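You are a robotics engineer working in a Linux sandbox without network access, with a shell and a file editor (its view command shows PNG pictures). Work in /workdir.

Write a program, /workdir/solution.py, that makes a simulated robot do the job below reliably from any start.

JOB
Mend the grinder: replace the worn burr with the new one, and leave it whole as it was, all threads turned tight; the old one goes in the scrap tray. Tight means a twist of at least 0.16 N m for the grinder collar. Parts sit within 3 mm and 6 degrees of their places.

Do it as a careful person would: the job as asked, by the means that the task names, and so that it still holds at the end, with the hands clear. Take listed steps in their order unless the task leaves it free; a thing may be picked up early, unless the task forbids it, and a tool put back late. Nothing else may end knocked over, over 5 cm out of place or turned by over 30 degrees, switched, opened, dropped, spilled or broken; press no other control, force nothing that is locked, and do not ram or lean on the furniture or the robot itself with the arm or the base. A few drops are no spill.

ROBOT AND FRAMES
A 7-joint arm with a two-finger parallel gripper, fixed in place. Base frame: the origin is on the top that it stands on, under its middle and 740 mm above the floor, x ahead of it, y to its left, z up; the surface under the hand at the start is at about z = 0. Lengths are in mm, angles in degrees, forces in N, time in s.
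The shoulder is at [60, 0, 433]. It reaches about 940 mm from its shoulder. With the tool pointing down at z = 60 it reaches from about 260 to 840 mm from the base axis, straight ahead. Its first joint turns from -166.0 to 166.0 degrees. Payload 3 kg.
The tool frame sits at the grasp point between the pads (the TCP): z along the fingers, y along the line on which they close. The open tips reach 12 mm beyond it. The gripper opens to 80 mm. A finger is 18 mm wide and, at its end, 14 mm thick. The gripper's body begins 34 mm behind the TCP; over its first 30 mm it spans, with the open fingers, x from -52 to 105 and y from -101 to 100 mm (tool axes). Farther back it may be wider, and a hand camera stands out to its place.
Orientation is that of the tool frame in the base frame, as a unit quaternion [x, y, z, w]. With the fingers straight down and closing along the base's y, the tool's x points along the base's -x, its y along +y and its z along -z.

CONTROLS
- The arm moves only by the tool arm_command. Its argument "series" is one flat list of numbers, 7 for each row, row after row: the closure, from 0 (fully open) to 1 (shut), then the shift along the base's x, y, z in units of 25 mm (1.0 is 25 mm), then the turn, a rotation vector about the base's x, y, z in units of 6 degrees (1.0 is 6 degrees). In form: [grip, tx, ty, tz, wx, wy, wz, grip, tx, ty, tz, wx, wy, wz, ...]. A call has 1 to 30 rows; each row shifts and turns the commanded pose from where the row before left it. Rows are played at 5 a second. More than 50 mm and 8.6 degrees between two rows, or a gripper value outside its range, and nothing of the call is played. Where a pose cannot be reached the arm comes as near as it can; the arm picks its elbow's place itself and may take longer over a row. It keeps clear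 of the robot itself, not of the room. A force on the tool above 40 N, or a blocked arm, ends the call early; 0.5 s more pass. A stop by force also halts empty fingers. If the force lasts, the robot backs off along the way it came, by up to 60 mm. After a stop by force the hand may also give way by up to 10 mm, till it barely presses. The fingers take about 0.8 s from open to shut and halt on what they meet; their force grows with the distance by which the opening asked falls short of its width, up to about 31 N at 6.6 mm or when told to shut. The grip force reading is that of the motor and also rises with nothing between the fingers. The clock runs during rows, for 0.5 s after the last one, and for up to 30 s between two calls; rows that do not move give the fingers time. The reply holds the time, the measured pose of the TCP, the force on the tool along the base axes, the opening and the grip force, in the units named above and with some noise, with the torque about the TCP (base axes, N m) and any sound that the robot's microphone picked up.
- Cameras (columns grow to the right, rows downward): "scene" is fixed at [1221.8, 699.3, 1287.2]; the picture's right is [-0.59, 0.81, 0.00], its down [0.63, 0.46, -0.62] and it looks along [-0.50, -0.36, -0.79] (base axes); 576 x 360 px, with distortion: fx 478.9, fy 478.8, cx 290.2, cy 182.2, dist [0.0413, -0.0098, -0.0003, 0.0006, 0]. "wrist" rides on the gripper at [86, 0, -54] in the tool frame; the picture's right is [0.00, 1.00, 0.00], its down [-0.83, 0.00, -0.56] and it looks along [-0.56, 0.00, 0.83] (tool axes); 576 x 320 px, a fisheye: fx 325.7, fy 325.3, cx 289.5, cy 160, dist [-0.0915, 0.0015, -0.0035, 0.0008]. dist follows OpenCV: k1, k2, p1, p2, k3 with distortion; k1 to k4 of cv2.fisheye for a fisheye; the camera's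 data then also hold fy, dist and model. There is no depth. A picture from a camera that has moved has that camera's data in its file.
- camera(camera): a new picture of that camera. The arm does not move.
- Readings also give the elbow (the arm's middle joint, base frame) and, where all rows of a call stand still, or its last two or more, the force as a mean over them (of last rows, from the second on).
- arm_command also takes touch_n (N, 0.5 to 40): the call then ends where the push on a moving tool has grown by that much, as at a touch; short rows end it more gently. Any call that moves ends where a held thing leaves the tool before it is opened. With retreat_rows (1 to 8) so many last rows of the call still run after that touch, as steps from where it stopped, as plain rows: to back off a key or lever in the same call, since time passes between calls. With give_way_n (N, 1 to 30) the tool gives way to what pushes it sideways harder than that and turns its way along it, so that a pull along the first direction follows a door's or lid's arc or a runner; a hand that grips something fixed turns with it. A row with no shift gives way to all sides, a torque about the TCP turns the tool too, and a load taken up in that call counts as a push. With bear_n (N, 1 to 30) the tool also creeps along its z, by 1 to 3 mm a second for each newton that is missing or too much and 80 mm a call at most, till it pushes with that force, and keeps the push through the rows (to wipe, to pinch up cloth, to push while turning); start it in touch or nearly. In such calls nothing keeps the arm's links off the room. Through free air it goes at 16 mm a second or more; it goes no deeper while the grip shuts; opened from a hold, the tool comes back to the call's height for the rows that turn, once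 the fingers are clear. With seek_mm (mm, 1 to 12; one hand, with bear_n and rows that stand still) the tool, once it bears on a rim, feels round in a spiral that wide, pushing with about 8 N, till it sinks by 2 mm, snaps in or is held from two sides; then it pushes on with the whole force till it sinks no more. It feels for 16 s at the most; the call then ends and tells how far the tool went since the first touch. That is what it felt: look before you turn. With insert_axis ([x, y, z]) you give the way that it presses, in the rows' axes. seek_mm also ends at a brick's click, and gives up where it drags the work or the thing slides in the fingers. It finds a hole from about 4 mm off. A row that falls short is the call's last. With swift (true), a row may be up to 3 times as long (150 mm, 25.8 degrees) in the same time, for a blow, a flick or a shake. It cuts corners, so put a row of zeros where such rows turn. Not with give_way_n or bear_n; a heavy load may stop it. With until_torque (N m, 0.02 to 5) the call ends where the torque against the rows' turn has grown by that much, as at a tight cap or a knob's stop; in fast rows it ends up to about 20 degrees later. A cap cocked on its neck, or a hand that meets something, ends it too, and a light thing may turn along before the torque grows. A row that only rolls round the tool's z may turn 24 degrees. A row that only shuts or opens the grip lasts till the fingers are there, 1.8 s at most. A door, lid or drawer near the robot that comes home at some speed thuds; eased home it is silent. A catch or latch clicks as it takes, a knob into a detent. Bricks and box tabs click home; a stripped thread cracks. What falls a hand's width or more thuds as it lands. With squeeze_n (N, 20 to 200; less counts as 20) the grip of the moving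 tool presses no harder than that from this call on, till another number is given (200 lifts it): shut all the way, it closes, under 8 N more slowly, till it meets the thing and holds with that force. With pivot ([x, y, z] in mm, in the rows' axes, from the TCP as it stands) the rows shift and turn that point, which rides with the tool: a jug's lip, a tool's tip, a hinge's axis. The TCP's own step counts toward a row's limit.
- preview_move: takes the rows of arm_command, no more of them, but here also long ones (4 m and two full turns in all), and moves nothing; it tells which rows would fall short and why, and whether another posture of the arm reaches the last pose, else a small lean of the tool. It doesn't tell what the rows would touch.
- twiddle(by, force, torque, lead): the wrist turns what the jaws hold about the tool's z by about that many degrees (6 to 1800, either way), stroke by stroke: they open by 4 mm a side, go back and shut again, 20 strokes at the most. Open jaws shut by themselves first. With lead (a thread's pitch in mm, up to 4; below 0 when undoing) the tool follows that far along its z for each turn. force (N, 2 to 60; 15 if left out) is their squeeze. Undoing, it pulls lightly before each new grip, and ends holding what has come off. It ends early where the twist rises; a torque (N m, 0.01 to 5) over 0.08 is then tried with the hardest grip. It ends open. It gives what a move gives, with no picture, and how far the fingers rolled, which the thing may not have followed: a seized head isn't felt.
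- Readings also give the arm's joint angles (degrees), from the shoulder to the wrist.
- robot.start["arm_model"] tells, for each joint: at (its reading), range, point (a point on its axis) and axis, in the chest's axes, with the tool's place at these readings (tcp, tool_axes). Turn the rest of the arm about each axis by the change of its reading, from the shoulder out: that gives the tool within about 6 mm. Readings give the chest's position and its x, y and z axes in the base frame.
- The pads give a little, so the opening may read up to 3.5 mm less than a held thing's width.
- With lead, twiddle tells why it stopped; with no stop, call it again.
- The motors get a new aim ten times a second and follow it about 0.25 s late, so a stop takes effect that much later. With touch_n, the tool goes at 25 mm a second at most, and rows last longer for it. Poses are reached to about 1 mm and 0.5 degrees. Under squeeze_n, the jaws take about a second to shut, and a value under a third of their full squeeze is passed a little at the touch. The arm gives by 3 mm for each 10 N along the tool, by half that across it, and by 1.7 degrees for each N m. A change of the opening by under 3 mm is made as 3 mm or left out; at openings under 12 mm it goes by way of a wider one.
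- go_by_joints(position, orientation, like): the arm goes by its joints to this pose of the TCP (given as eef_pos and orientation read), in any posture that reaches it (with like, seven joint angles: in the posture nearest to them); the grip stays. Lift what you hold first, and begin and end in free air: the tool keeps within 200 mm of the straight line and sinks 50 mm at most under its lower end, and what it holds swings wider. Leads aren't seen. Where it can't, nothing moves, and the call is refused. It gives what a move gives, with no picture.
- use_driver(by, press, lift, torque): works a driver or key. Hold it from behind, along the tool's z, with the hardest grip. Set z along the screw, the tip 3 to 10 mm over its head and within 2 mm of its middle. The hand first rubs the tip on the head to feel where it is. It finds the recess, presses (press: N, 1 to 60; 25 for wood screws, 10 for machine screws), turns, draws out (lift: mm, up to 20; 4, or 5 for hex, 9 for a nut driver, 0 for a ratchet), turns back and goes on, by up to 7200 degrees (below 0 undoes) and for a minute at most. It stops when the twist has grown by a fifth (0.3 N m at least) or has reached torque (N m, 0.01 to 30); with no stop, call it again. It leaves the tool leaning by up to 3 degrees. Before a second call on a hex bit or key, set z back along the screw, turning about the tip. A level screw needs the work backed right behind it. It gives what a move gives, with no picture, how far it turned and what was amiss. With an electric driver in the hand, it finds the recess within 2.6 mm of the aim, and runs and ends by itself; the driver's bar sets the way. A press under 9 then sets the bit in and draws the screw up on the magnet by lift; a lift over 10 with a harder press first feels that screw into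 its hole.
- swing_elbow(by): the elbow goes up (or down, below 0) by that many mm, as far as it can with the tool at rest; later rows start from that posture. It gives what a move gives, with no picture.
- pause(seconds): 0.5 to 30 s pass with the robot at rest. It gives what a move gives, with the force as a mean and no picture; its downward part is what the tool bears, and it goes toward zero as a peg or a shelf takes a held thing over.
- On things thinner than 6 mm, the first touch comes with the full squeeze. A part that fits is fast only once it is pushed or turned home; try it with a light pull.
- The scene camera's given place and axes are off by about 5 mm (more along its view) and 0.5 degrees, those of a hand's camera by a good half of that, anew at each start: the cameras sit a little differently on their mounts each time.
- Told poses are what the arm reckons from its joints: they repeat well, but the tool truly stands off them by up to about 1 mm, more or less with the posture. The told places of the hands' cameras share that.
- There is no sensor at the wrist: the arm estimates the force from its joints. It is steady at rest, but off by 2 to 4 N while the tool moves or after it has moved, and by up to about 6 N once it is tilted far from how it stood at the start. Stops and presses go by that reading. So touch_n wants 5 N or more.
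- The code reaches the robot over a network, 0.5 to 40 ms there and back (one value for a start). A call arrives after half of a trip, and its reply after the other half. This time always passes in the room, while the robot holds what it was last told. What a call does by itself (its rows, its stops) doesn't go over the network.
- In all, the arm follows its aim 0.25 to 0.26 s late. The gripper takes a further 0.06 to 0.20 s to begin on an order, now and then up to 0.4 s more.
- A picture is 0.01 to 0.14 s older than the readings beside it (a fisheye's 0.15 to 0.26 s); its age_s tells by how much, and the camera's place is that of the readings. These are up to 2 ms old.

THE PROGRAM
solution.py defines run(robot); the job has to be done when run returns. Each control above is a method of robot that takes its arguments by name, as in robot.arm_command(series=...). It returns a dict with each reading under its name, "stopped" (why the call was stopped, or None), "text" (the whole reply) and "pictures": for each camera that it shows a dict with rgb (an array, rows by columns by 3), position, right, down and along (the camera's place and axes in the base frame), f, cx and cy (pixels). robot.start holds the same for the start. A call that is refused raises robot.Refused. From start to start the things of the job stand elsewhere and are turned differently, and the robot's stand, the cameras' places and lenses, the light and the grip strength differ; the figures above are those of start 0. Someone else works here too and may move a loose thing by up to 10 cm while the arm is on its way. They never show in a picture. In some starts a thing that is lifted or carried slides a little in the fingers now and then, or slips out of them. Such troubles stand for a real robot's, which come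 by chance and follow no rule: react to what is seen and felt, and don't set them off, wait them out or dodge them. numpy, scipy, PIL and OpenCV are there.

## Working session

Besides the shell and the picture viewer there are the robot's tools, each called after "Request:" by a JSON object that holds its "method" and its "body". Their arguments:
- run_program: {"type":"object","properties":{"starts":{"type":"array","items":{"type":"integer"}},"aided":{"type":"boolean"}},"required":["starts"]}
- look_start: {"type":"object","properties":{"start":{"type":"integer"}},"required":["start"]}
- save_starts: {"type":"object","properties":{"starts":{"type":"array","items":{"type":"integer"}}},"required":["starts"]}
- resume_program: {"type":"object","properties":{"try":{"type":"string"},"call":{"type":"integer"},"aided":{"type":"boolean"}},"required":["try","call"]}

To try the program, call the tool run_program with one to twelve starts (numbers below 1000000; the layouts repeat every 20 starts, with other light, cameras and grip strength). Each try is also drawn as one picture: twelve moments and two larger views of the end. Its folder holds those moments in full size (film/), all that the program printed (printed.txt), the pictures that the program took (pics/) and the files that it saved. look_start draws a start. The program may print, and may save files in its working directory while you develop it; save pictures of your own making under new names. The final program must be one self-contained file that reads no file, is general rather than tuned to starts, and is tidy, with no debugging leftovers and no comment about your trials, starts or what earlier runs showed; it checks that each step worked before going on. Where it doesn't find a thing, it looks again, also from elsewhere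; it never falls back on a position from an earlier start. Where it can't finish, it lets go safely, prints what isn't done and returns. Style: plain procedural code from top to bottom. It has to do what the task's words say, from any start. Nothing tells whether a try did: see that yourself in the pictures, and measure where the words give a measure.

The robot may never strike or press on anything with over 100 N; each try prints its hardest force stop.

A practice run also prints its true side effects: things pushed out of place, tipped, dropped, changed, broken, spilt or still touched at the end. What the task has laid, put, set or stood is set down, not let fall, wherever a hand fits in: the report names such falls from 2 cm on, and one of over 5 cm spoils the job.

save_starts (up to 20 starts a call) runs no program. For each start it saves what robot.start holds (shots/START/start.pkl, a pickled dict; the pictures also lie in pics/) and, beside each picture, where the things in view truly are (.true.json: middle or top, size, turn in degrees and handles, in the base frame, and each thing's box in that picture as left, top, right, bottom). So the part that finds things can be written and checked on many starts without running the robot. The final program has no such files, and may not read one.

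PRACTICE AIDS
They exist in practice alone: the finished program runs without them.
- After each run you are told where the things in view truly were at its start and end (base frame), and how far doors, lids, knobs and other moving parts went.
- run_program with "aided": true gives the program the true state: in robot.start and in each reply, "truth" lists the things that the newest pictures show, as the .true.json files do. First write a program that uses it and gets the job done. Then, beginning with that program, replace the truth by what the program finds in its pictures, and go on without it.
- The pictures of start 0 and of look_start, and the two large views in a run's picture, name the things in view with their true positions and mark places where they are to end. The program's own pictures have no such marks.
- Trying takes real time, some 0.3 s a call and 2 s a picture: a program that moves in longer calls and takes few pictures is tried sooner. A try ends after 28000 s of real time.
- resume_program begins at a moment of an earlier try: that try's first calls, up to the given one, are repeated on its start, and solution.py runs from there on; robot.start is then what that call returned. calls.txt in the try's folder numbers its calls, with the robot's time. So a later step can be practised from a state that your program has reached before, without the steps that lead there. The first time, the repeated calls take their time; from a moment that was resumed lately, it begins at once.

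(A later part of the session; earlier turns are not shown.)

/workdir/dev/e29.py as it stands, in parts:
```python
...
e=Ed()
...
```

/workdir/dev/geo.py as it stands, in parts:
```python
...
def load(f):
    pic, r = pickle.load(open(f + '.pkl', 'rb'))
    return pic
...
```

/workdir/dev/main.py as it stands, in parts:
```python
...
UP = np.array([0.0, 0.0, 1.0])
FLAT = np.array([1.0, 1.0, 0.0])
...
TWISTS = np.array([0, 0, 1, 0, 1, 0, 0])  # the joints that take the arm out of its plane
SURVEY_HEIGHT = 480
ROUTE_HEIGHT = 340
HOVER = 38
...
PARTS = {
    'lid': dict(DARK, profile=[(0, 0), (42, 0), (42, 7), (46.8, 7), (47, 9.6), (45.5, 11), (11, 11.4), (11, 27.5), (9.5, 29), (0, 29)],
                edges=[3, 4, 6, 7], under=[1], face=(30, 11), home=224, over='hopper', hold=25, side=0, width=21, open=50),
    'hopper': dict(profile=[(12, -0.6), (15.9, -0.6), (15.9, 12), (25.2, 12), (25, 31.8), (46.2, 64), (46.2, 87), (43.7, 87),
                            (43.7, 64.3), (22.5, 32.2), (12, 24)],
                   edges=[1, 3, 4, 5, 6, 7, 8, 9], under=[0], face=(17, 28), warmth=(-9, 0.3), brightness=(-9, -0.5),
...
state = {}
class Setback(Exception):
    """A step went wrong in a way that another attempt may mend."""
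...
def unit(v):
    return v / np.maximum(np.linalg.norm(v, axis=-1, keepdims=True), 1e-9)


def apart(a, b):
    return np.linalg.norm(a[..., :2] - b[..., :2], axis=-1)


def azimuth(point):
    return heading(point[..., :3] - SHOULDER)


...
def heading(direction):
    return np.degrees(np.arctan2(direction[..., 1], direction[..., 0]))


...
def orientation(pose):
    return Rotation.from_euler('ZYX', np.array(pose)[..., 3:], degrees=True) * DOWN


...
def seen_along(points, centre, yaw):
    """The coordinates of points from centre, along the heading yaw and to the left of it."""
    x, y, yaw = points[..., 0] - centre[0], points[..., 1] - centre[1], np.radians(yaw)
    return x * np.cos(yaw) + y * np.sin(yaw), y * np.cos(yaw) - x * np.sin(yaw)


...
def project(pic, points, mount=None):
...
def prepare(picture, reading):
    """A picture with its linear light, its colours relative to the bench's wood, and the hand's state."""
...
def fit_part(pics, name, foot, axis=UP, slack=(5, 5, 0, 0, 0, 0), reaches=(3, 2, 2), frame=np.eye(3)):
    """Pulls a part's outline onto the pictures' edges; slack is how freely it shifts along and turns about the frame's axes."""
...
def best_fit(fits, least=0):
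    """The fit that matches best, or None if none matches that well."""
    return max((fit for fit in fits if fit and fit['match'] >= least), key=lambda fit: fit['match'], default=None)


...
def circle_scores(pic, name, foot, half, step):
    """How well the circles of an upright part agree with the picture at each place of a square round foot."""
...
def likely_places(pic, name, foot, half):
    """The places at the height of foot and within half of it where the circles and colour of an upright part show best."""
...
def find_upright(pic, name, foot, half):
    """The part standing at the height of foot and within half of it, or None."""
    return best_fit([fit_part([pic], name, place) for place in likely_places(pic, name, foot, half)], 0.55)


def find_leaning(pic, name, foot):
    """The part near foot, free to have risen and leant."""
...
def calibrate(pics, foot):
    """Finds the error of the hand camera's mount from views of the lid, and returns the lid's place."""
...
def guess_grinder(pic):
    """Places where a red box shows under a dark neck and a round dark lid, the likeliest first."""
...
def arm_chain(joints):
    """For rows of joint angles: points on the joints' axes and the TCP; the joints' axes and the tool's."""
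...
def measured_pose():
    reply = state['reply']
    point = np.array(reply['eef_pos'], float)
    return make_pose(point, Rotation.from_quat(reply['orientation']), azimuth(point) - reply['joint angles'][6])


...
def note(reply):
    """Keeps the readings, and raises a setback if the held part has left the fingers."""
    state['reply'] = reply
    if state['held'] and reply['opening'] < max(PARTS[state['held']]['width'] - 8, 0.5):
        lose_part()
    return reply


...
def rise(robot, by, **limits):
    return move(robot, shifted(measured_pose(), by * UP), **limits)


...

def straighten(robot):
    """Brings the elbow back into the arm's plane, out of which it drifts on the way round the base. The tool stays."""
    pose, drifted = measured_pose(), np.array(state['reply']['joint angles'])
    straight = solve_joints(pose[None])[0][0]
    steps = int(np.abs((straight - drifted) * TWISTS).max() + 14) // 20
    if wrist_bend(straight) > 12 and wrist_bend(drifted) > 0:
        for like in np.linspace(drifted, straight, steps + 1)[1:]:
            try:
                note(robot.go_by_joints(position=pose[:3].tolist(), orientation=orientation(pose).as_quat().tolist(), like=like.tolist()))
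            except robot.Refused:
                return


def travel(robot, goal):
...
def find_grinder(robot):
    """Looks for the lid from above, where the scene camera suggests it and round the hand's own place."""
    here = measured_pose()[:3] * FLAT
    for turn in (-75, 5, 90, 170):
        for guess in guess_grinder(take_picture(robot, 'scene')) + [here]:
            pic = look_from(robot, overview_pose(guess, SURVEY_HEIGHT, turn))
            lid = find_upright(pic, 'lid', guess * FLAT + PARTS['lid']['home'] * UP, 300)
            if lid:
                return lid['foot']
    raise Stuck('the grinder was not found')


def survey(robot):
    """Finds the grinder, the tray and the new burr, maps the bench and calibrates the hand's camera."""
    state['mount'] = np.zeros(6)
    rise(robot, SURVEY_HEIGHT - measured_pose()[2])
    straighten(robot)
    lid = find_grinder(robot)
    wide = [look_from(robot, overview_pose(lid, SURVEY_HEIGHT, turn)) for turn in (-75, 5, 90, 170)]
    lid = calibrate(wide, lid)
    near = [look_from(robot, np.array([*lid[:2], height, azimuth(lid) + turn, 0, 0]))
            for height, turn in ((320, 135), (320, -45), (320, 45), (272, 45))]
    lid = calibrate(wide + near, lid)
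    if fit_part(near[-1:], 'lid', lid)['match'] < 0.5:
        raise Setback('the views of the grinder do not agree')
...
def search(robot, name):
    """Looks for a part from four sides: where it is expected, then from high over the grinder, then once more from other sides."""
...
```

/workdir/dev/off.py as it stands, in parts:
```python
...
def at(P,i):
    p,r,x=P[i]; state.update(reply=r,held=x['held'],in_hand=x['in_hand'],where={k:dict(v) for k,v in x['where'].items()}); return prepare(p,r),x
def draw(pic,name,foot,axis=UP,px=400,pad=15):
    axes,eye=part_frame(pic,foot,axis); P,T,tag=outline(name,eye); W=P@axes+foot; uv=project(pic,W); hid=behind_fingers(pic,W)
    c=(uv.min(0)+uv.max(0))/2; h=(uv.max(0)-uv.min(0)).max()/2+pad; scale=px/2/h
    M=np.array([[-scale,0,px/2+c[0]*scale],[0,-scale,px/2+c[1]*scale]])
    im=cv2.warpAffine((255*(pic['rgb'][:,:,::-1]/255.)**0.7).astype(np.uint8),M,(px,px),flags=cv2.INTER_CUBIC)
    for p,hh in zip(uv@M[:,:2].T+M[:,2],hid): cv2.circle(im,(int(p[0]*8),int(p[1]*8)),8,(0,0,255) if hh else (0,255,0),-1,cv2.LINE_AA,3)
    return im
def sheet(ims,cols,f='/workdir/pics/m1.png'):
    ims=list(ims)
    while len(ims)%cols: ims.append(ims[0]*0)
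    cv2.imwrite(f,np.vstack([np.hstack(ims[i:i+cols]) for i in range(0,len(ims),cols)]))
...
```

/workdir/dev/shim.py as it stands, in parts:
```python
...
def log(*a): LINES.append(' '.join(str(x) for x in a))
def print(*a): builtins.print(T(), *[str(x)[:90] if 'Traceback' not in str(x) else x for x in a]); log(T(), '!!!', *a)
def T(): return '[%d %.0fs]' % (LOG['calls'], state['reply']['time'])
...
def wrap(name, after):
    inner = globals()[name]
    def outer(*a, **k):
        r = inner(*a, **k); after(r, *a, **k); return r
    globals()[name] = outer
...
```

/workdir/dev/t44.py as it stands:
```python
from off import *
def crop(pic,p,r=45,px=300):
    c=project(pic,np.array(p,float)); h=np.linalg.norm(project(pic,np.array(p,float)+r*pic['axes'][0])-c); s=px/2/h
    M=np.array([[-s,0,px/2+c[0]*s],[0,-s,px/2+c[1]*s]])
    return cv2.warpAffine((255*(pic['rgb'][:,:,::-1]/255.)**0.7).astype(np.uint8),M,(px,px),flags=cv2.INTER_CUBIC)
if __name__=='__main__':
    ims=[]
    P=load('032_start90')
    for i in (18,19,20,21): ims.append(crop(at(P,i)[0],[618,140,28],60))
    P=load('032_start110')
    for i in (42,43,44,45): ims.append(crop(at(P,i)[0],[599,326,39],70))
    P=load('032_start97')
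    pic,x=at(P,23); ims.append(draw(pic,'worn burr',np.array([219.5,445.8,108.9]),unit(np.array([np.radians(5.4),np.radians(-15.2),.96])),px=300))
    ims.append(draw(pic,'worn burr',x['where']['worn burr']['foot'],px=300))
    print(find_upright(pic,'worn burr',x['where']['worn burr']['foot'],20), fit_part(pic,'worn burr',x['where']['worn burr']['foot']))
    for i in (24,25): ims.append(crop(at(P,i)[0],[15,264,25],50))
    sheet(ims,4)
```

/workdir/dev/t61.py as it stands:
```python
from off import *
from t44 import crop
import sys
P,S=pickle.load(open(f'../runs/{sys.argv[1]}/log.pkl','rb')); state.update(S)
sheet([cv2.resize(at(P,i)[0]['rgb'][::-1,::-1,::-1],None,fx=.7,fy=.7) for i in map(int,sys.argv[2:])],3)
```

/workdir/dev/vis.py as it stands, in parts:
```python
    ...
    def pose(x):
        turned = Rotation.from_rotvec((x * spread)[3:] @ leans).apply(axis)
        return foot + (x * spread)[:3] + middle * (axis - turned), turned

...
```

Request:
{"method": "save_starts", "body": {"starts": [3403,3423,3443,3463,3483,3503,3523,3543,3563,3583,3417,3437,3457,3477,3497,3517,3537,3557,3577,3597]}}

```text
shots/3403: start.pkl, pics/000_scene.true.json, pics/000_wrist.true.json
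shots/3423: start.pkl, pics/000_scene.true.json, pics/000_wrist.true.json
shots/3443: start.pkl, pics/000_scene.true.json, pics/000_wrist.true.json
shots/3463: start.pkl, pics/000_scene.true.json, pics/000_wrist.true.json
shots/3483: start.pkl, pics/000_scene.true.json, pics/000_wrist.true.json
shots/3503: start.pkl, pics/000_scene.true.json, pics/000_wrist.true.json
shots/3523: start.pkl, pics/000_scene.true.json, pics/000_wrist.true.json
shots/3543: start.pkl, pics/000_scene.true.json, pics/000_wrist.true.json
shots/3563: start.pkl, pics/000_scene.true.json, pics/000_wrist.true.json
shots/3583: start.pkl, pics/000_scene.true.json, pics/000_wrist.true.json
shots/3417: start.pkl, pics/000_scene.true.json, pics/000_wrist.true.json
shots/3437: start.pkl, pics/000_scene.true.json, pics/000_wrist.true.json
shots/3457: start.pkl, pics/000_scene.true.json, pics/000_wrist.true.json
shots/3477: start.pkl, pics/000_scene.true.json, pics/000_wrist.true.json
shots/3497: start.pkl, pics/000_scene.true.json, pics/000_wrist.true.json
shots/3517: start.pkl, pics/000_scene.true.json, pics/000_wrist.true.json
shots/3537: start.pkl, pics/000_scene.true.json, pics/000_wrist.true.json
shots/3557: start.pkl, pics/000_scene.true.json, pics/000_wrist.true.json
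shots/3577: start.pkl, pics/000_scene.true.json, pics/000_wrist.true.json
shots/3597: start.pkl, pics/000_scene.true.json, pics/000_wrist.true.json
```

```bash
cd /workdir/dev; cat > t103.py <<'E'
import pickle, numpy as np, glob, json, sys
import main as M
np.set_printoptions(precision=0, suppress=True, linewidth=200)
seen={s:v[3] for s,v in pickle.load(open('starts_seen.pkl','rb')).items()}
for f in glob.glob('/workdir/shots/*/start.pkl'):
    seen[int(f.split('/')[-2])]=pickle.load(open(f,'rb'))['arm_model']
rows=[]
for s,arm in seen.items():
    M.state['arm']=arm; j=np.array(arm['at']); p,ax=M.arm_chain(j[None]); p=p[0]
    a,b=p[3,:2],p[4,:2]; d=M.unit(b-a); o=np.array([-161,180])-a
    rows.append((d[0]*o[1]-d[1]*o[0],d@o,s,j,p[7],np.degrees(np.arctan2(p[7,1],p[7,0])),np.hypot(*p[7,:2])))
pickle.dump(seen,open('arms_seen.pkl','wb'))
print(len(rows), 'in layouts 3/17:',sum(r[2]%20 in (3,17) for r in rows))
for r in sorted([r for r in rows if r[1]>0],key=lambda r:r[0])[:26]: print('%.0f %.0f'%r[:2],r[2]%20,*r[2:5],'%.0f %.0f'%r[5:])
R=np.array([[r[6],r[4][2]] for r in rows]); print(R.min(0),R.max(0))
E
python3 t103.py | sed 's/  */ /g; s/\. / /g'
```

```text
181 in layouts 3/17: 83
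6 280 17 3237 [ 45 -48 56 126 38 87 87.] [-160 378 516.] 113 411
7 279 17 2057 [ 45 -48 55 126 38 87 87.] [-157 379 516.] 113 411
10 278 3 183 [ 45 -48 55 126 38 87 87.] [-154 380 516.] 112 410
19 274 3 3143 [ 45 -47 55 127 37 86 86.] [-142 385 516.] 110 410
20 274 3 3343 [ 45 -47 54 127 37 86 86.] [-141 386 516.] 110 411
35 310 3 3223 [ 60 -43 46 132 30 83 92.] [-143 354 517.] 112 382
109 184 17 3557 [ 47 -14 60 129 14 59 99.] [-108 473 414.] 103 485
112 212 17 3217 [ 79 -10 33 119 6 69 109.] [-147 468 491.] 107 490
114 222 3 3243 [ 98 -9 17 120 3 69 113.] [-159 458 487.] 109 485
115 210 17 137 [ 80 -10 32 132 6 57 108.] [-134 449 407.] 107 469
115 202 17 3137 [ 79 -8 34 127 5 60 110.] [-145 463 424.] 107 485
117 222 3 3423 [ 94 -10 19 118 4 72 112.] [-149 462 509.] 108 485
117 241 3 3043 [110 -12 6 120 1 72 115.] [-155 445 511.] 109 471
118 221 17 3357 [ 93 -10 19 119 4 71 111.] [-147 462 503.] 108 485
119 216 3 2023 [ 74 -14 35 125 8 66 104.] [-115 460 471.] 104 474
119 222 17 3057 [ 73 -16 34 128 10 66 102.] [-105 452 465.] 103 464
122 188 3 2083 [ 55 -13 51 127 11 61 100.] [-96 476 431.] 101 485
122 234 3 3303 [ 81 -16 28 137 9 58 103.] [-99 429 417.] 103 440
124 200 3 3583 [ 77 -9 33 127 5 60 107.] [-126 469 429.] 105 485
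127 284 17 2117 [ 94 -24 14 131 6 72 106.] [-94 404 509.] 103 415
129 239 17 157 [ 65 -26 34 133 15 69 91.] [-44 426 479.] 96 428
130 189 17 3337 [ 54 -16 47 123 12 69 95.] [-64 481 480.] 98 485
135 272 17 3097 [ 62 -37 32 142 20 72 83.] [ -8 378 474.] 91 378
136 222 17 3177 [ 59 -26 37 134 17 67 87.] [-22 433 465.] 93 434
138 250 7 7 [ 60 -33 34 141 19 68 82.] [ -3 396 459.] 90 396
139 269 17 3397 [ 80 -26 23 138 11 67 96.] [-50 403 468.] 97 406
[374 407.] [560 517.]
```

```bash
cd /workdir/dev; cat > t104.py <<'E'
import pickle, numpy as np, json, cv2, sys
import main as M
from scipy.optimize import least_squares, minimize
np.set_printoptions(precision=0, suppress=True, linewidth=200)
arms=pickle.load(open('arms_seen.pkl','rb'))
pics,_=pickle.load(open('/workdir/runs/060_start183/log.pkl','rb')); S=pics[0][0]
def on(u,z):
    p=least_squares(lambda p:M.project(S,np.array([*p,z]))-np.array(u)/[1.25,430/360],[0,0]).x
    return p, 'side %.0f back %.0f'%(p@[-.707,-.707],p@[.707,-.707])
for u,z in (((580,222),-740),((715,348),-740),((60,160),45),((420,38),45),((595,190),0)): print(u,*on(u,z))
M.state['arm']=arms[183]
starts=np.array([arms[s]['at'] for s in (3237,3343,3223)])
FORE=np.vstack([np.linspace(a,b,4) for a,b in zip([(0,0,50),(0,80,42),(-75,85,32),(-150,70,35),(-220,0,58)],[(0,80,42),(-75,85,32),(-150,70,35),(-220,0,58),(-384,0,62)])])
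def spheres(q):
    p,ax=M.arm_chain(q); t=np.linspace(0,1,5)[None,:,None]
    up=p[:,1,None]+(p[:,2,None]-p[:,1,None])*t
    el=p[:,3,None]+ax[:,3,None]*np.array([-55,0,55])[None,:,None]
    fo=p[:,5,None]+FORE[:,:2]@ax[:,4:6]
    w=p[:,7,None]+ax[:,9,None]*np.array([-130,-180,-230,-270])[None,:,None]
    h=p[:,7,None]+np.vstack([M.HAND_BODY,[[0,45,10],[0,-45,10]]])@ax[:,7:]
    return np.hstack([up,el,fo,w,h]), np.r_[[65]*5,[62]*3,FORE[:,2],[48]*4,[3]*h.shape[1]]
def clear(q):
    P,r=spheres(q)
    d=np.hypot(P[...,0]+163,P[...,1]-178); post=np.hypot(d,np.maximum(P[...,2]-900,0))-27
    head=np.linalg.norm(P-[-135,180,920],axis=-1)-90
    return (np.minimum(post,head)-r).min(1),(P[...,:2]@[-.707,-.707]+r).max(1),(P[...,:2]@[.707,-.707]+r).max(1),(P[...,2]+r).max(1)
END=np.array([60,-25,0,135,0,70,60.])
def path(s,W,n=12): return np.vstack([np.linspace(a,b,n) for a,b in zip([s,*W],[*W,END])])
def cost(x):
    W=x.reshape(-1,7); c=0
    q=np.vstack([np.linspace(s,W[0],10) for s in starts]+[path(W[0],W[1:])])
    cl,side,back,top=clear(q)
    want=np.r_[np.concatenate([np.minimum(cl[10*i]+np.linspace(0,90,10),70) for i in range(3)]),np.full(len(q)-30,70)]
    lo,hi=np.transpose(arms[183]['range']); lo=lo+15; lo[3]=55
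    return (np.maximum(want-cl,0)**2).sum()+0.3*(np.maximum(side-300,0)**2).sum()+0.3*(np.maximum(back-230,0)**2).sum()+0.1*(np.maximum(top-1330,0)**2).sum()+0.01*(np.diff(np.vstack([starts[0],W,END]),axis=0)**2).sum()+10*(np.maximum(np.maximum(lo-W,W-hi+15),0)**2).sum()
if __name__=='__main__':
    print(clear(starts))
    for W in ([[80,-35,70,110,30,90,87],[100,-20,50,55,0,120,80],[60,-25,0,55,0,120,60]],[[80,-35,70,100,30,90,87],[80,-25,20,55,0,120,60]]):
        r=minimize(cost,np.ravel(W).astype(float),method='L-BFGS-B',options=dict(maxiter=80,eps=0.05))
        W=np.round(r.x.reshape(-1,7)/5)*5; print(r.fun,W)
        for s in starts[::2]:
            c=clear(path(s,W)); print(c[0],[v.max().round() for v in c[1:]])
        print(M.arm_chain(W)[0][:,7])
E
time python3 t104.py| sed 's/  */ /g; s/\. / /g'
```

```text
(580, 222) [-577 -319.] side 633 back -182
(715, 348) [-1033 143.] side 630 back -831
(60, 160) [958 433.] side -983 back 371
(420, 38) [ 188 -324.] side 96 back 361
(595, 190) [-356 154.] side 143 back -361
(array([12., -4., -7.]), array([259., 253., 242.]), array([109., 107., 163.]), array([834., 834., 835.]))
127.9654116852741 [[ 55 -35 75 85 35 85 95.]
 [ 75 -45 20 55 30 80 95.]
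 [ 65 -40 -5 80 5 80 75.]]
[ 12 22 34 44 53 63 73 84 88 93 98 103 103 102 91 82 79 85 80 76 76 86 107 136 136 114 99 86 77 76 86 98 104 118 121 121 121 102 88.
 80 77 79 85 95 108 124 133 132.] [np.float64(305.0), np.float64(219.0), np.float64(1272.0)]
[ -7 9 10 18 29 45 62 75 82 89 96 103 103 102 91 82 79 85 80 76 76 86 107 136 136 114 99 86 77 76 86 98 104 118 121 121 121 102 88.
 80 77 79 85 95 108 124 133 132.] [np.float64(305.0), np.float64(219.0), np.float64(1272.0)]
[[-494 232 684.]
 [-217 29 1154.]
 [ 205 226 1048.]]
198.19129300241914 [[ 20 -55 75 65 25 45 70.]
 [ 45 -50 -0 65 5 50 55.]]
[ 12 21 31 38 48 58 69 80 91 101 111 101 101 111 115 90 72 65 65 83 101 113 132 154 154 125 99 81 70 68 72 82 97 116 133 132.] [np.float64(294.0), np.float64(177.0), np.float64(1337.0)]
[ -7 11 13 20 29 40 57 79 93 103 113 101 101 111 115 90 72 65 65 83 101 113 132 154 154 125 99 81 70 68 72 82 97 116 133 132.] [np.float64(294.0), np.float64(177.0), np.float64(1337.0)]
[[-520 433 864.]
 [ 40 -7 1259.]]
real	0m10.772s
user	0m16.598s
sys	0m1.209s
```

```bash
cd /workdir/dev; python3 - <<'E'
s=open('main.py').read()
def rep(a,b):
    global s
    assert s.count(a)==1,a
    s=s.replace(a,b)
rep("""SURVEY_HEIGHT = 480
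""","""POST = np.array([-162.0, 179.0])  # the post on the robot's own stand
OVER_POST = [(55, -35, 75, 85, 35, 85, 95), (75, -45, 20, 55, 30, 80, 95), (65, -40, -5, 80, 5, 80, 75), (60, -25, 0, 135, 0, 70, 60)]
SURVEY_HEIGHT = 480
""")
rep('''def straighten(robot):
''','''def take_posture(robot, point, rotation, like):
    """Goes by the joints to a pose of the tool, in the posture nearest to like; tells whether the robot found a way."""
    try:
        reply = robot.go_by_joints(position=point.tolist(), orientation=rotation.as_quat().tolist(), like=like.tolist())
    except robot.Refused:
        return False
    return not note(reply)['stopped']


def unhook(robot):
    """If the forearm passes behind the post, raises the arm past the post's top and brings it down in front."""
    joints = np.array(state['reply']['joint angles'])
    elbow, wrist = arm_chain(joints[None])[0][0, 3:5]
    if azimuth(wrist) < 90 or seen_along(POST, elbow, heading(wrist - elbow))[1] > 70:
        return
    postures = np.vstack([np.linspace(start, end, 4)[1:] for start, end in zip([joints, *OVER_POST], OVER_POST)])
    for like, points, axes in zip(postures, *arm_chain(postures)):
        if not take_posture(robot, points[7], Rotation.from_matrix(axes[7:].T), like):
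            raise Setback('the arm did not get past its post')


def straighten(robot):
''')
rep("""            try:
                note(robot.go_by_joints(position=pose[:3].tolist(), orientation=orientation(pose).as_quat().tolist(), like=like.tolist()))
            except robot.Refused:
                return
""","""            if not take_posture(robot, pose[:3], orientation(pose), like):
                return
""")
rep("""    state['mount'] = np.zeros(6)
    rise(""","""    state['mount'] = np.zeros(6)
    unhook(robot)
    rise(""")
open('main.py','w').write(s)
E
cat > exp9.py <<'E'


def _run(robot):
    state.clear()
    state.update(reply=robot.start, arm=robot.start['arm_model'], wood={}, held=None, closure=0, screwed=True)
    wrap('take_posture', lambda r, robot, p, q, like: log(T(), 'posture', r, np.round(like), np.round(state['reply']['joint angles']), np.round(state['reply']['eef_pos']), state['reply']['contact_force'], state['reply'].get('hardest press of base, trunk or arm so far')))
    survey(robot)
E
cat main.py shim.py exp9.py > ../solution.py
```

```text
(no output)
```

Request:
{"method": "run_program", "body": {"starts": [183,3223], "aided": true}}

```text
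start 183: the program ran to its end; ended at 61 s after 48 calls; force stops 0; side effects: none; picture: runs/066_start183/film.png
truly, at the start (base frame, mm): new burr middle [321.0, 740.0, 12.0], turned 119.0 degrees; bean hopper middle [219.0, 445.0, 187.0], turned -135.0 degrees; hopper lid middle [219.0, 445.0, 239.0], turned -135.0 degrees; grinder collar middle [219.0, 445.0, 133.0], turned -135.0 degrees; scrap tray top [14.0, 325.0, 4.0], turned -135.0 degrees
truly, at the end (base frame, mm): new burr middle [321.0, 740.0, 12.0], turned 119.0 degrees; bean hopper middle [219.0, 445.0, 187.0], turned -135.0 degrees; hopper lid middle [219.0, 445.0, 239.0], turned -135.0 degrees; grinder collar middle [219.0, 445.0, 133.0], turned -135.0 degrees; scrap tray top [14.0, 325.0, 4.0], turned -135.0 degrees; grinder body middle [200.0, 465.0, 64.0], turned -135.0 degrees; scrap tray middle [14.0, 325.0, 14.0], turned -135.0 degrees; leaflet middle [537.0, 436.0, 133.0], turned -120.0 degrees
[48 60s] real 41 s, cpu 4

start 3223: the program ran to its end; ended at 60 s after 47 calls; force stops 0; side effects: none; picture: runs/066_start3223/film.png
truly, at the start (base frame, mm): new burr middle [321.0, 740.0, 12.0], turned 119.0 degrees; bean hopper middle [219.0, 445.0, 187.0], turned -135.0 degrees; hopper lid middle [219.0, 445.0, 239.0], turned -135.0 degrees; grinder collar middle [219.0, 445.0, 133.0], turned -135.0 degrees; scrap tray top [14.0, 325.0, 4.0], turned -135.0 degrees
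truly, at the end (base frame, mm): new burr middle [321.0, 740.0, 12.0], turned 119.0 degrees; bean hopper middle [219.0, 445.0, 187.0], turned -135.0 degrees; hopper lid middle [219.0, 445.0, 239.0], turned -135.0 degrees; grinder collar middle [219.0, 445.0, 133.0], turned -135.0 degrees; scrap tray top [14.0, 325.0, 4.0], turned -135.0 degrees; grinder body middle [200.0, 465.0, 64.0], turned -135.0 degrees; scrap tray middle [14.0, 325.0, 14.0], turned -135.0 degrees; leaflet middle [537.0, 436.0, 133.0], turned -120.0 degrees
[47 59s] real 41 s, cpu 4
```

```bash
cd /workdir/runs; for d in $(ls -dt *_start* | head -2); do echo $d; grep -v straighten $d/log.txt | head -24 | cut -c1-200 | sed 's/  */ /g; s/\. / /g'; done
```

```text
066_start183
[1 1s] posture True [ 48 -44 62 113 37 86 89.] [ 49 -43 62 112 36 86 90.] [-277 371 564.] [0.5, 1.1, -0.9] None
[2 2s] posture True [ 52 -39 68 99 36 86 92.] [ 52 -39 68 99 36 86 92.] [-396 320 619.] [1.2, -0.2, -1.3] None
[3 4s] posture True [ 55 -35 75 85 35 85 95.] [ 55 -35 75 85 35 85 95.] [-494 233 684.] [0.0, 0.1, -1.1] None
[4 6s] posture True [ 62 -38 57 75 33 83 95.] [ 61 -39 57 75 34 84 95.] [-442 218 863.] [1.3, 0.8, -1.9] None
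[5 8s] posture True [ 68 -42 38 65 32 82 95.] [ 68 -42 38 64 33 82 94.] [-348 147 1029.] [1.0, 1.8, -3.3] None
[6 9s] posture True [ 75 -45 20 55 30 80 95.] [ 74 -45 19 55 32 80 94.] [-216 29 1153.] [2.5, 1.2, -2.5] None
[7 10s] posture True [ 72 -43 12 63 22 80 88.] [ 68 -44 11 63 25 80 87.] [ -89 138 1146.] [2.6, 2.9, -3.3] None
[8 11s] posture True [ 68 -42 3 72 13 80 82.] [ 66 -42 3 72 16 80 80.] [ 58 206 1109.] [1.3, 2.5, -2.3] None
[9 12s] posture True [ 65 -40 -5 80 5 80 75.] [ 62 -40 -4 80 8 80 74.] [ 205 226 1048.] [2.3, 3.1, -2.2] None
[10 14s] posture True [ 63 -35 -3 98 3 77 70.] [ 59 -35 -1 98 6 77 68.] [257 340 883.] [2.9, 1.5, -0.9] None
[11 16s] posture True [ 62 -30 -2 117 2 73 65.] [ 58 -30 0 117 4 73 64.] [280 387 688.] [0.1, 1.2, -0.3] None
[12 17s] posture True [ 60 -25 0 135 0 70 60.] [ 61 -25 -1 135 -1 70 60.] [269 362 494.] [0.6, -0.4, 0.2] None
[16 22s] posture True [ 76 -16 0 129 -0 67 80.] [ 73 -16 3 129 1 67 79.] [171 453 480.] [0.2, 0.4, -0.3] None
[23 28s] posture True [ 70 -22 0 135 -0 67 -6.] [ 68 -22 2 135 0 68 -6.] [207 404 479.] [-0.1, 0.3, -0.1] None
[27 33s] posture True [ 66 -15 0 128 -0 68 -95.] [ 67 -15 -1 128 -0 68 -94.] [255 429 480.] [-0.6, -1.3, -0.2] None
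[37 51s] posture True [ 70 -3 -0 141 0 42 45.] [ 61 -3 9 141 1 42 44.] [220 445 320.] [0.3, 0.7, 0.1] None
[41 56s] posture True [ 70 -3 0 141 -0 43 -45.] [ 62 -4 8 141 1 42 -46.] [220 445 320.] [-0.7, 0.8, -0.8] None
[45 59s] posture True [ 70 2 -0 142 -0 35 -45.] [ 62 2 9 142 -1 35 -44.] [220 445 272.] [0.4, 0.6, 0.7] None
[48 60s] survey mount [ 2.5 3.3 -0.6 -0 -0.2 0.3] G [219.5 445.2 0 ] tray [ 14.5 324.2 4 ] burr [319.7 741.1 0 ] lean [0 0.] m 0.93 [61.5, 2.5, 8.8, 142.3, -0.8, 35.3, -44.5]
[48 60s] !!! real 41 s, cpu 4
066_start3223
[1 1s] posture True [ 58 -41 56 116 32 83 93.] [ 58 -40 56 116 32 84 93.] [-265 355 574.] [0.5, 0.1, -0.3] None
[2 2s] posture True [ 57 -38 65 101 33 84 94.] [ 57 -38 65 100 33 84 94.] [-388 314 629.] [1.2, 2.1, -0.3] None
[3 4s] posture True [ 55 -35 75 85 35 85 95.] [ 55 -35 75 85 35 85 95.] [-494 232 684.] [1.3, 1.6, 1.2] None
[4 5s] posture True [ 62 -38 57 75 33 83 95.] [ 62 -39 56 75 34 84 95.] [-442 217 863.] [-0.8, 2.1, 0.8] None
[5 7s] posture True [ 68 -42 38 65 32 82 95.] [ 68 -42 38 65 33 82 95.] [-348 147 1028.] [2.0, 2.1, 2.3] None
[6 8s] posture True [ 75 -45 20 55 30 80 95.] [ 74 -45 19 55 32 80 94.] [-216 29 1154.] [2.9, 4.7, 2.2] None
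[7 10s] posture True [ 72 -43 12 63 22 80 88.] [ 69 -44 11 64 25 80 87.] [ -89 138 1146.] [3.9, 3.7, 2.4] None
[8 11s] posture True [ 68 -42 3 72 13 80 82.] [ 66 -42 3 72 16 80 80.] [ 58 205 1110.] [2.0, 3.1, 2.6] None
[9 12s] posture True [ 65 -40 -5 80 5 80 75.] [ 62 -40 -5 80 8 80 73.] [ 206 225 1048.] [0.9, 2.2, 0.2] None
[10 14s] posture True [ 63 -35 -3 98 3 77 70.] [ 59 -35 -1 98 6 77 68.] [256 340 883.] [0.4, 1.0, 0.1] None
[11 15s] posture True [ 62 -30 -2 117 2 73 65.] [ 61 -30 -1 117 2 73 65.] [280 387 688.] [1.8, 0.5, 1.1] None
[12 16s] posture True [ 60 -25 0 135 0 70 60.] [ 59 -25 1 135 0 70 59.] [269 362 493.] [0.6, -0.3, 0.1] None
[16 21s] posture True [ 75 -16 0 128 -0 67 80.] [ 72 -16 3 128 1 67 79.] [181 453 480.] [-0.3, 0.2, -1.2] None
[23 30s] posture True [ 70 -22 -0 134 0 68 -6.] [ 68 -22 2 134 1 68 -6.] [208 406 480.] [0.6, -0.5, -1.3] None
[27 35s] posture True [ 66 -15 0 128 -0 67 -95.] [ 64 -15 1 128 0 67 -95.] [256 431 480.] [-1.1, -2.4, 0.1] None
[37 50s] posture True [ 70 -3 0 141 -1 43 46.] [ 59 -4 12 141 0 43 44.] [219 445 320.] [-1.4, -0.5, -1.0] None
[41 56s] posture True [ 70 -3 -0 141 1 43 -46.] [ 72 -3 -2 141 0 43 -45.] [219 445 321.] [0.2, 0.6, -1.5] None
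[47 59s] survey mount [ 0.8 -0.4 -1.5 0.2 0 0.1] G [219.2 445 0 ] tray [ 13.2 325 4 ] burr [319.7 740.4 0 ] lean [0 0.] m 0.93 [71.5, 2.4, -1.3, 142.3, 0.7, 35.4, -45.6]
[47 59s] !!! real 41 s, cpu 4
```

```bash
cd /workdir/dev; cp main.py main_v53.py; cat > t105.py <<'E'
import pickle, numpy as np, glob, json, sys, re, os
import main as M
np.set_printoptions(precision=0, suppress=True, linewidth=200)
if not os.path.exists('scenes.pkl') or len(sys.argv)>1:
    C={}; G={}
    for f in sorted(glob.glob('/workdir/runs/*/log.pkl')):
        m=re.search(r'(\d+)_start(\d+)/',f)
        if not m or int(m[1])<36: continue
        try: pics, st = pickle.load(open(f,'rb'))
        except Exception: continue
        if 'where' not in st or not pics or pics[0][0]['model']=='fisheye': continue
        G[int(m[2])%20]=st['where']['seat']['foot']
        C['r'+m[2]]=(pics[0][0],pics[0][1],int(m[2]))
    for f in glob.glob('/workdir/shots/*/start.pkl'):
        s=int(f.split('/')[-2]); d=pickle.load(open(f,'rb'))
        C['s%d'%s]=(d['pictures']['scene'],{k:v for k,v in d.items() if k!='pictures'},s)
    pickle.dump((C,G),open('scenes.pkl','wb'))
C,G=pickle.load(open('scenes.pkl','rb')); print(len(C),len(G))
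for k,(p,r,s) in C.items():
    M.state.clear(); M.state.update(wood={},mount=np.zeros(6))
    g=M.guess_grinder(M.prepare(p,r)); e=[int(M.apart(x,G[s%20])) for x in g]
    if not e or e[0]>60: print(k,s%20,e,[x[:2] for x in g],'hand',np.array(r['eef_pos']),'true',G[s%20][:2])
print({k:(v[:2].round().tolist()) for k,v in sorted(G.items())})
E
time python3 t105.py new
```

```text
195 20
{0: [470.0, 159.0], 1: [276.0, 402.0], 2: [403.0, -275.0], 3: [219.0, 445.0], 4: [276.0, 403.0], 5: [277.0, 402.0], 6: [312.0, 366.0], 7: [311.0, 369.0], 8: [480.0, 89.0], 9: [445.0, -220.0], 10: [428.0, 90.0], 11: [420.0, 211.0], 12: [479.0, 89.0], 13: [312.0, 367.0], 14: [420.0, 210.0], 15: [402.0, -276.0], 16: [276.0, 401.0], 17: [219.0, 446.0], 18: [479.0, 89.0], 19: [274.0, 402.0]}
real	0m29.949s
user	0m28.499s
sys	0m2.133s
```

```bash
cd /workdir/dev; cat > t106.py <<'E'
import pickle, numpy as np, glob, re, cv2
import main as M
np.set_printoptions(precision=1, suppress=True, linewidth=200)
n=0
for f in sorted(glob.glob('/workdir/runs/*/log.pkl')):
    m=re.search(r'(\d+)_start(\d+)/',f)
    if not m or int(m[1])<38: continue
    try: pics, st = pickle.load(open(f,'rb'))
    except Exception: continue
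    if 'where' not in st or not pics or pics[0][0]['model']=='fisheye': continue
    n+=1
    k=sum(1 for p in pics if not p[2]['where'])
    if k!=10:
        print(f,k,st['mount'])
        M.state.clear(); M.state.update(wood={},mount=np.zeros(6))
        for p,r,x in pics[:k-8]:
            pic=M.prepare(p,r)
            if p['model']!='fisheye': print('  guess',M.guess_grinder(pic)); continue
            foot=st['where']['seat']['foot']*M.FLAT+224*M.UP
            pl=M.likely_places(pic,'lid',foot,300)
            print('  ',r['eef_pos'],[(q,round(M.fit_part([pic],'lid',q)['match'],2)) for q in pl], M.circle_scores(pic,'lid',foot,20,2).max())
print(n)
E
python3 t106.py; for s in 2083; do grep -v straighten ../runs/060_start$s/log.txt | grep -i "None\|search\|stop {'step': 2\|stop {'step': 4" | cut -c1-190 | sed 's/  */ /g'; done
```

```text
/workdir/runs/060_start2117/log.pkl 13 [ 5.9  2.6 -6.7  0.4 -0.3 -0. ]
  guess [array([220., 450.,   0.])]
   [180.2, 453.2, 479.9] [(array([209.3, 441.6, 224. ]), np.float64(0.61)), (array([317.3, 389.6, 224. ]), np.float64(0.43)), (array([309.3, 371.6, 224. ]), np.float64(0.37))] 0.5219028472900391
   [-125.9, 381.3, 479.8] [(array([199.3, 345.6, 224. ]), np.float64(0.54)), (array([211.3, 433.6, 224. ]), np.float64(0.64))] 0.31836700439453125
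  guess [array([220., 450.,   0.])]
   [210.0, 411.3, 480.2] [(array([223.3, 435.6, 224. ]), np.float64(0.7))] 0.5804415130615235
78
[204 342s] pic 29 see new burr None 
[222 369s] pic 33 search new burr [320.9 740.9 0. ] lean [0. 0.] m 0.74 tilt 0 
[261 456s] pic 37 see new burr None 
[275 480s] pic 41 search new burr [218.6 446. 106. ] lean [0. 0.] m 0.78 tilt 0 
[279 500s] pic 42 see new burr None 
[294 526s] pic 46 search new burr [218.8 446.3 106. ] lean [0. 0.] m 0.77 tilt 0 
```

```bash
cd /workdir/dev; cat > t107.py <<'E'
import pickle, numpy as np, glob, re, cv2
import main as M
np.set_printoptions(precision=2, suppress=True, linewidth=200)
R=[]
for f in sorted(glob.glob('/workdir/runs/*/log.pkl')):
    m=re.search(r'(\d+)_start(\d+)/',f)
    if not m or int(m[1])<38: continue
    try: pics, st = pickle.load(open(f,'rb'))
    except Exception: continue
    if 'where' not in st or not pics or pics[0][0]['model']=='fisheye': continue
    M.state.clear(); M.state.update(wood={},mount=np.zeros(6))
    g=M.guess_grinder(M.prepare(*pics[0][:2]))[0]; pic=M.prepare(*pics[1][:2]); true=st['where']['seat']['foot']
    pl=M.likely_places(pic,'lid',g*M.FLAT+224*M.UP,300); row=[]
    for sl in (0,4):
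        fits=[M.fit_part([pic],'lid',q,M.UP,(5,5,sl,0,0,0)) for q in pl]
        row+=[max([x['match'] for x in fits if M.apart(x['foot'],true)<15],default=0),max([x['match'] for x in fits if M.apart(x['foot'],true)>=15],default=0)]
    R.append(row+[int(m[2])])
R=np.array(R); print(R[np.argsort(R[:,0])][:6]); print(R.min(0),R.max(0))
E
python3 t107.py; cat off.py | head -40; python3 t61.py 060_start2083 29 37 42 41
```

```text
[[   0.29    0.44    0.3     0.44 2117.  ]
 [   0.59    0.      0.67    0.    171.  ]
 [   0.6     0.      0.68    0.    178.  ]
 [   0.61    0.12    0.8     0.13 2025.  ]
 [   0.61    0.      0.79    0.    128.  ]
 [   0.64    0.      0.65    0.    151.  ]]
[0.29 0.   0.3  0.   1.  ] [   0.93    0.51    0.93    0.51 3223.  ]
import pickle,sys,glob,time
from main import *
import main
np.set_printoptions(precision=1, suppress=True, linewidth=200)
def load(run):
    P,S=pickle.load(open(glob.glob(f'../runs/{run}/log.pkl')[0],'rb')); state.update(S); state['wood']={}; state['arm']=pickle.load(open('../shots/0/start.pkl','rb'))['arm_model']; prepare(*P[0][:2]); prepare(*P[1][:2]); return P
def at(P,i):
    p,r,x=P[i]; state.update(reply=r,held=x['held'],in_hand=x['in_hand'],where={k:dict(v) for k,v in x['where'].items()}); return prepare(p,r),x
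def draw(pic,name,foot,axis=UP,px=400,pad=15):
    axes,eye=part_frame(pic,foot,axis); P,T,tag=outline(name,eye); W=P@axes+foot; uv=project(pic,W); hid=behind_fingers(pic,W)
    c=(uv.min(0)+uv.max(0))/2; h=(uv.max(0)-uv.min(0)).max()/2+pad; scale=px/2/h
    M=np.array([[-scale,0,px/2+c[0]*scale],[0,-scale,px/2+c[1]*scale]])
    im=cv2.warpAffine((255*(pic['rgb'][:,:,::-1]/255.)**0.7).astype(np.uint8),M,(px,px),flags=cv2.INTER_CUBIC)
    for p,hh in zip(uv@M[:,:2].T+M[:,2],hid): cv2.circle(im,(int(p[0]*8),int(p[1]*8)),8,(0,0,255) if hh else (0,255,0),-1,cv2.LINE_AA,3)
    return im
def sheet(ims,cols,f='/workdir/pics/m1.png'):
    ims=list(ims)
    while len(ims)%cols: ims.append(ims[0]*0)
    cv2.imwrite(f,np.vstack([np.hstack(ims[i:i+cols]) for i in range(0,len(ims),cols)]))
def mapimg(h=None,marks=()):
    h=state['heights'] if h is None else h
    im=cv2.applyColorMap(np.uint8(np.clip(h/300*255,0,255)),cv2.COLORMAP_JET); im[(h==0)]=(200,200,200); im[(state['inland']==0)&(h==0)]=(90,90,90)
    im=cv2.resize(im,None,fx=3,fy=3,interpolation=cv2.INTER_NEAREST); o=state['grid'][0,0]
    px=lambda p:(int((p[0]-o[0])*.3+1),int((p[1]-o[1])*.3+1))
    for r in (300,720): cv2.circle(im,px(SHOULDER),int(r*.3),(0,0,0),1)
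    for p,r,c in marks: cv2.circle(im,px(p),int(r*.3),c,1)
    return im[::-1].copy()
```

View /workdir/pics/m1.png

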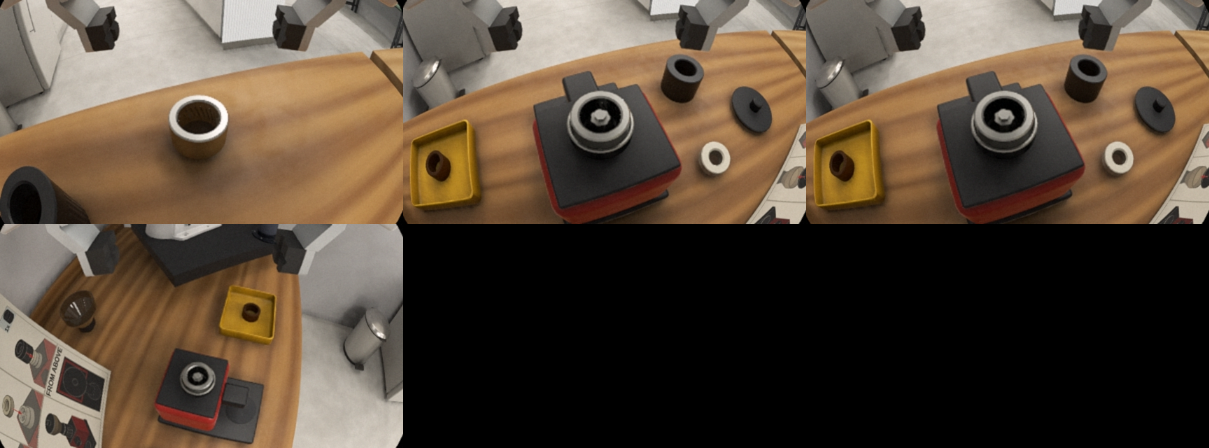

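```bash
cd /workdir/dev; grep " see " ../runs/060_start2083/log.txt | awk '{print $5,$6,$NF}' | tr '\n' ';'; echo; cat > t108.py <<'E'
from off import *
np.set_printoptions(precision=2)
P=load('060_start2083'); ims=[]
for i in (29,37):
    pic,x=at(P,i); foot=x['where']['new burr']['foot']
    print(i,foot,circle_scores(pic,'new burr',foot,20,0.5).max(),likely_places(pic,'new burr',foot,20))
    a=fit_part([pic],'new burr',foot); b=find_leaning(pic,'new burr',foot); print(a,b)
    for q in likely_places(pic,'new burr',foot,20): print('   ',fit_part([pic],'new burr',q))
    ims+=[draw(pic,'new burr',a['foot']),draw(pic,'new burr',b['foot'],b['axis'])]
P=load('060_start2117'); state['mount']=np.zeros(6); pic,x=at(P,1)
foot=np.array([220,450,224.]); s=circle_scores(pic,'lid',foot,300,2.0); print(s.max())
for q in likely_places(pic,'lid',foot,300): f=fit_part([pic],'lid',q); print(q,f); ims.append(draw(pic,'lid',f['foot']))
sheet(ims[:6],3)
E
python3 t108.py
```

```text
see lid 0.91;see lid 0.84;see hopper 0.82;see hopper 0.79;see collar 0.75;see collar 0.87;see ring 0.80;see ring 0.85;see worn 0.62;see worn 0.84;see seat 0.83;see new None;see new 0.77;see new None;see new None;see ring 0.84;see ring 0.75;see ring 0.77;see collar 0.89;see collar 0.75;see collar 0.76;see collar 0.75;see collar 0.71;see hopper 0.81;see hopper 0.83;see hopper 0.83;see lid 0.84;see lid 0.90;
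29 [319.79 740.48   0.  ] 0.9284302560906661 [[320.79 741.48   0.  ]
 [319.79 736.48   0.  ]]
{'foot': array([320.74, 740.62,   0.  ]), 'axis': array([0., 0., 1.]), 'match': np.float64(0.5174839473122778)} {'foot': array([320.99, 740.43,  -0.05]), 'axis': array([0.02, 0.05, 1.  ]), 'match': np.float64(0.6162855943953647)}
    {'foot': array([321.14, 740.74,   0.  ]), 'axis': array([0., 0., 1.]), 'match': np.float64(0.5452534854603056)}
    {'foot': array([319.76, 736.32,   0.  ]), 'axis': array([0., 0., 1.]), 'match': np.float64(0.362486159117944)}
37 [218.86 445.77 105.  ] 0.9338599613734654 [[219.86 446.27 105.  ]
 [223.36 444.27 105.  ]
 [220.86 451.77 105.  ]
 [214.36 448.77 105.  ]]
{'foot': array([219.01, 445.69, 105.  ]), 'axis': array([0., 0., 1.]), 'match': np.float64(0.6478063678722972)} {'foot': array([221.52, 440.35, 111.34]), 'axis': array([-0.04,  0.08,  1.  ]), 'match': np.float64(0.7093260877480487)}
    {'foot': array([219.47, 446.09, 105.  ]), 'axis': array([0., 0., 1.]), 'match': np.float64(0.6543966227675179)}
    {'foot': array([223.58, 444.18, 105.  ]), 'axis': array([0., 0., 1.]), 'match': np.float64(0.37773806159774825)}
    {'foot': array([220.39, 452.03, 105.  ]), 'axis': array([0., 0., 1.]), 'match': np.float64(0.365159612287202)}
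    {'foot': array([213.67, 449.48, 105.  ]), 'axis': array([0., 0., 1.]), 'match': np.float64(0.37282101545518653)}
0.5152876281738281
[208. 442. 224.] {'foot': array([209.44, 443.53, 224.  ]), 'axis': array([0., 0., 1.]), 'match': np.float64(0.29470335062289255)}
[318. 390. 224.] {'foot': array([318.77, 391.38, 224.  ]), 'axis': array([0., 0., 1.]), 'match': np.float64(0.4373087254478375)}
[310. 372. 224.] {'foot': array([310.65, 371.31, 224.  ]), 'axis': array([0., 0., 1.]), 'match': np.float64(0.37995730268456673)}
```

View /workdir/pics/m1.png

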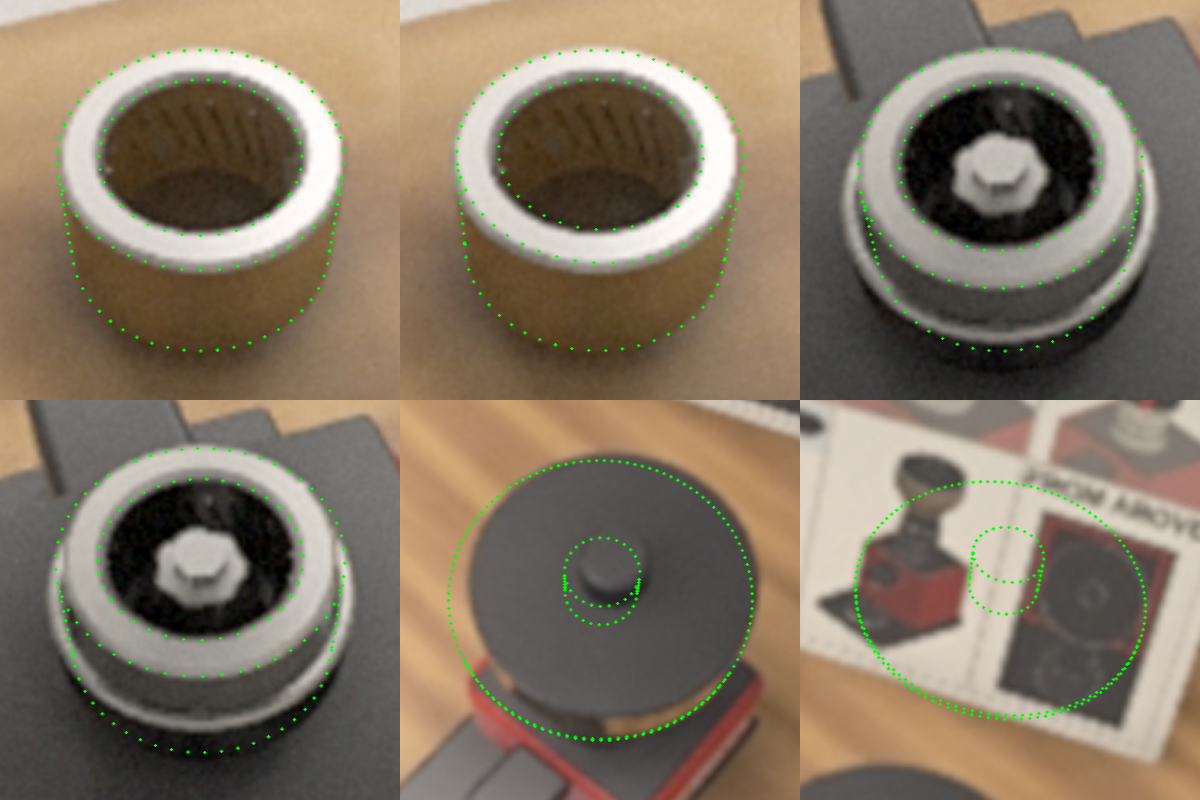

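```bash
cd /workdir/dev; python3 - <<'E'
s=open('main.py').read()
def rep(a,b):
    global s
    assert s.count(a)==1,a
    s=s.replace(a,b)
rep('''    """Looks for the lid from above, where the scene camera suggests it and round the hand's own place."""
    here = measured_pose()[:3] * FLAT
''','''    """Looks for the lid from above, where the scene camera suggests it and round the hand's own place.

    The hand's camera is not calibrated yet, so the lid may seem a little higher or lower than it is.
    """
    here, height = measured_pose()[:3] * FLAT, PARTS['lid']['home']
''')
rep('''            lid = find_upright(pic, 'lid', guess * FLAT + PARTS['lid']['home'] * UP, 300)
            if lid:
                return lid['foot']
''','''            lid = best_fit([find_upright(pic, 'lid', guess * FLAT + (height + error) * UP, 300) for error in (0, -8, 8)])
            if lid:
                return lid['foot'] * FLAT + height * UP
''')
rep('''OVER_POST = [(55, -35, 75, 85, 35, 85, 95), (75, -45, 20, 55, 30, 80, 95), (65, -40, -5, 80, 5, 80, 75), (60, -25, 0, 135, 0, 70, 60)]
''','''OVER_POST = [(55, -35, 75, 85, 35, 85, 95), (75, -45, 20, 55, 30, 80, 95),
             (65, -40, -5, 80, 5, 80, 75), (60, -25, 0, 135, 0, 70, 60)]  # joint angles that lead from behind it to its front
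''')
open('main.py','w').write(s)
E
cat > t109.py <<'E'
import pickle, numpy as np, glob, re, cv2
import main as M
np.set_printoptions(precision=2, suppress=True, linewidth=200)
R=[]
for f in sorted(glob.glob('/workdir/runs/*/log.pkl')):
    m=re.search(r'(\d+)_start(\d+)/',f)
    if not m or int(m[1])<38: continue
    try: pics, st = pickle.load(open(f,'rb'))
    except Exception: continue
    if 'where' not in st or not pics or pics[0][0]['model']=='fisheye': continue
    M.state.clear(); M.state.update(wood={},mount=np.zeros(6))
    g=M.guess_grinder(M.prepare(*pics[0][:2]))[0]; pic=M.prepare(*pics[1][:2])
    k=sum(1 for p in pics if not p[2]['where']); true=pics[k][2]['where']['lid']['foot']
    lid=M.best_fit([M.find_upright(pic,'lid',g*M.FLAT+(224+e)*M.UP,300) for e in (0,-8,8)])
    if not lid: print('none',f); continue
    foot=lid['foot']*M.FLAT+224*M.UP; V=[M.prepare(*p[:2]) for p in pics[k-8:k]]
    c=M.calibrate(V,M.calibrate(V[:4],foot))
    R.append([lid['match'],M.apart(foot,true),M.apart(c,true),np.abs(M.state['mount']-st['mount']).max(),M.fit_part(V[-1:],'lid',c)['match'],int(m[2])])
R=np.array(R); print(len(R)); print(R[np.argsort(R[:,0])][:4]); print(R.min(0),R.max(0))
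E
python3 t109.py; python3 unused.py; cp main.py main_v54.py; cp main.py ../solution.py; md5sum ../solution.py
```

```text
78
[[  0.65   1.99   0.     0.     0.8  171.  ]
 [  0.69   1.65   0.     0.     0.78 178.  ]
 [  0.73   2.14   0.     0.     0.78 144.  ]
 [  0.74   0.74   0.     0.01   0.8  151.  ]]
[0.65 0.59 0.   0.   0.74 1.  ] [   0.93   10.95    0.      0.01    0.84 3223.  ]
unused global run
longest line 143 over 130: 18 lines 1441
92e535f737f401b01a3817e1ab702830  ../solution.py
```

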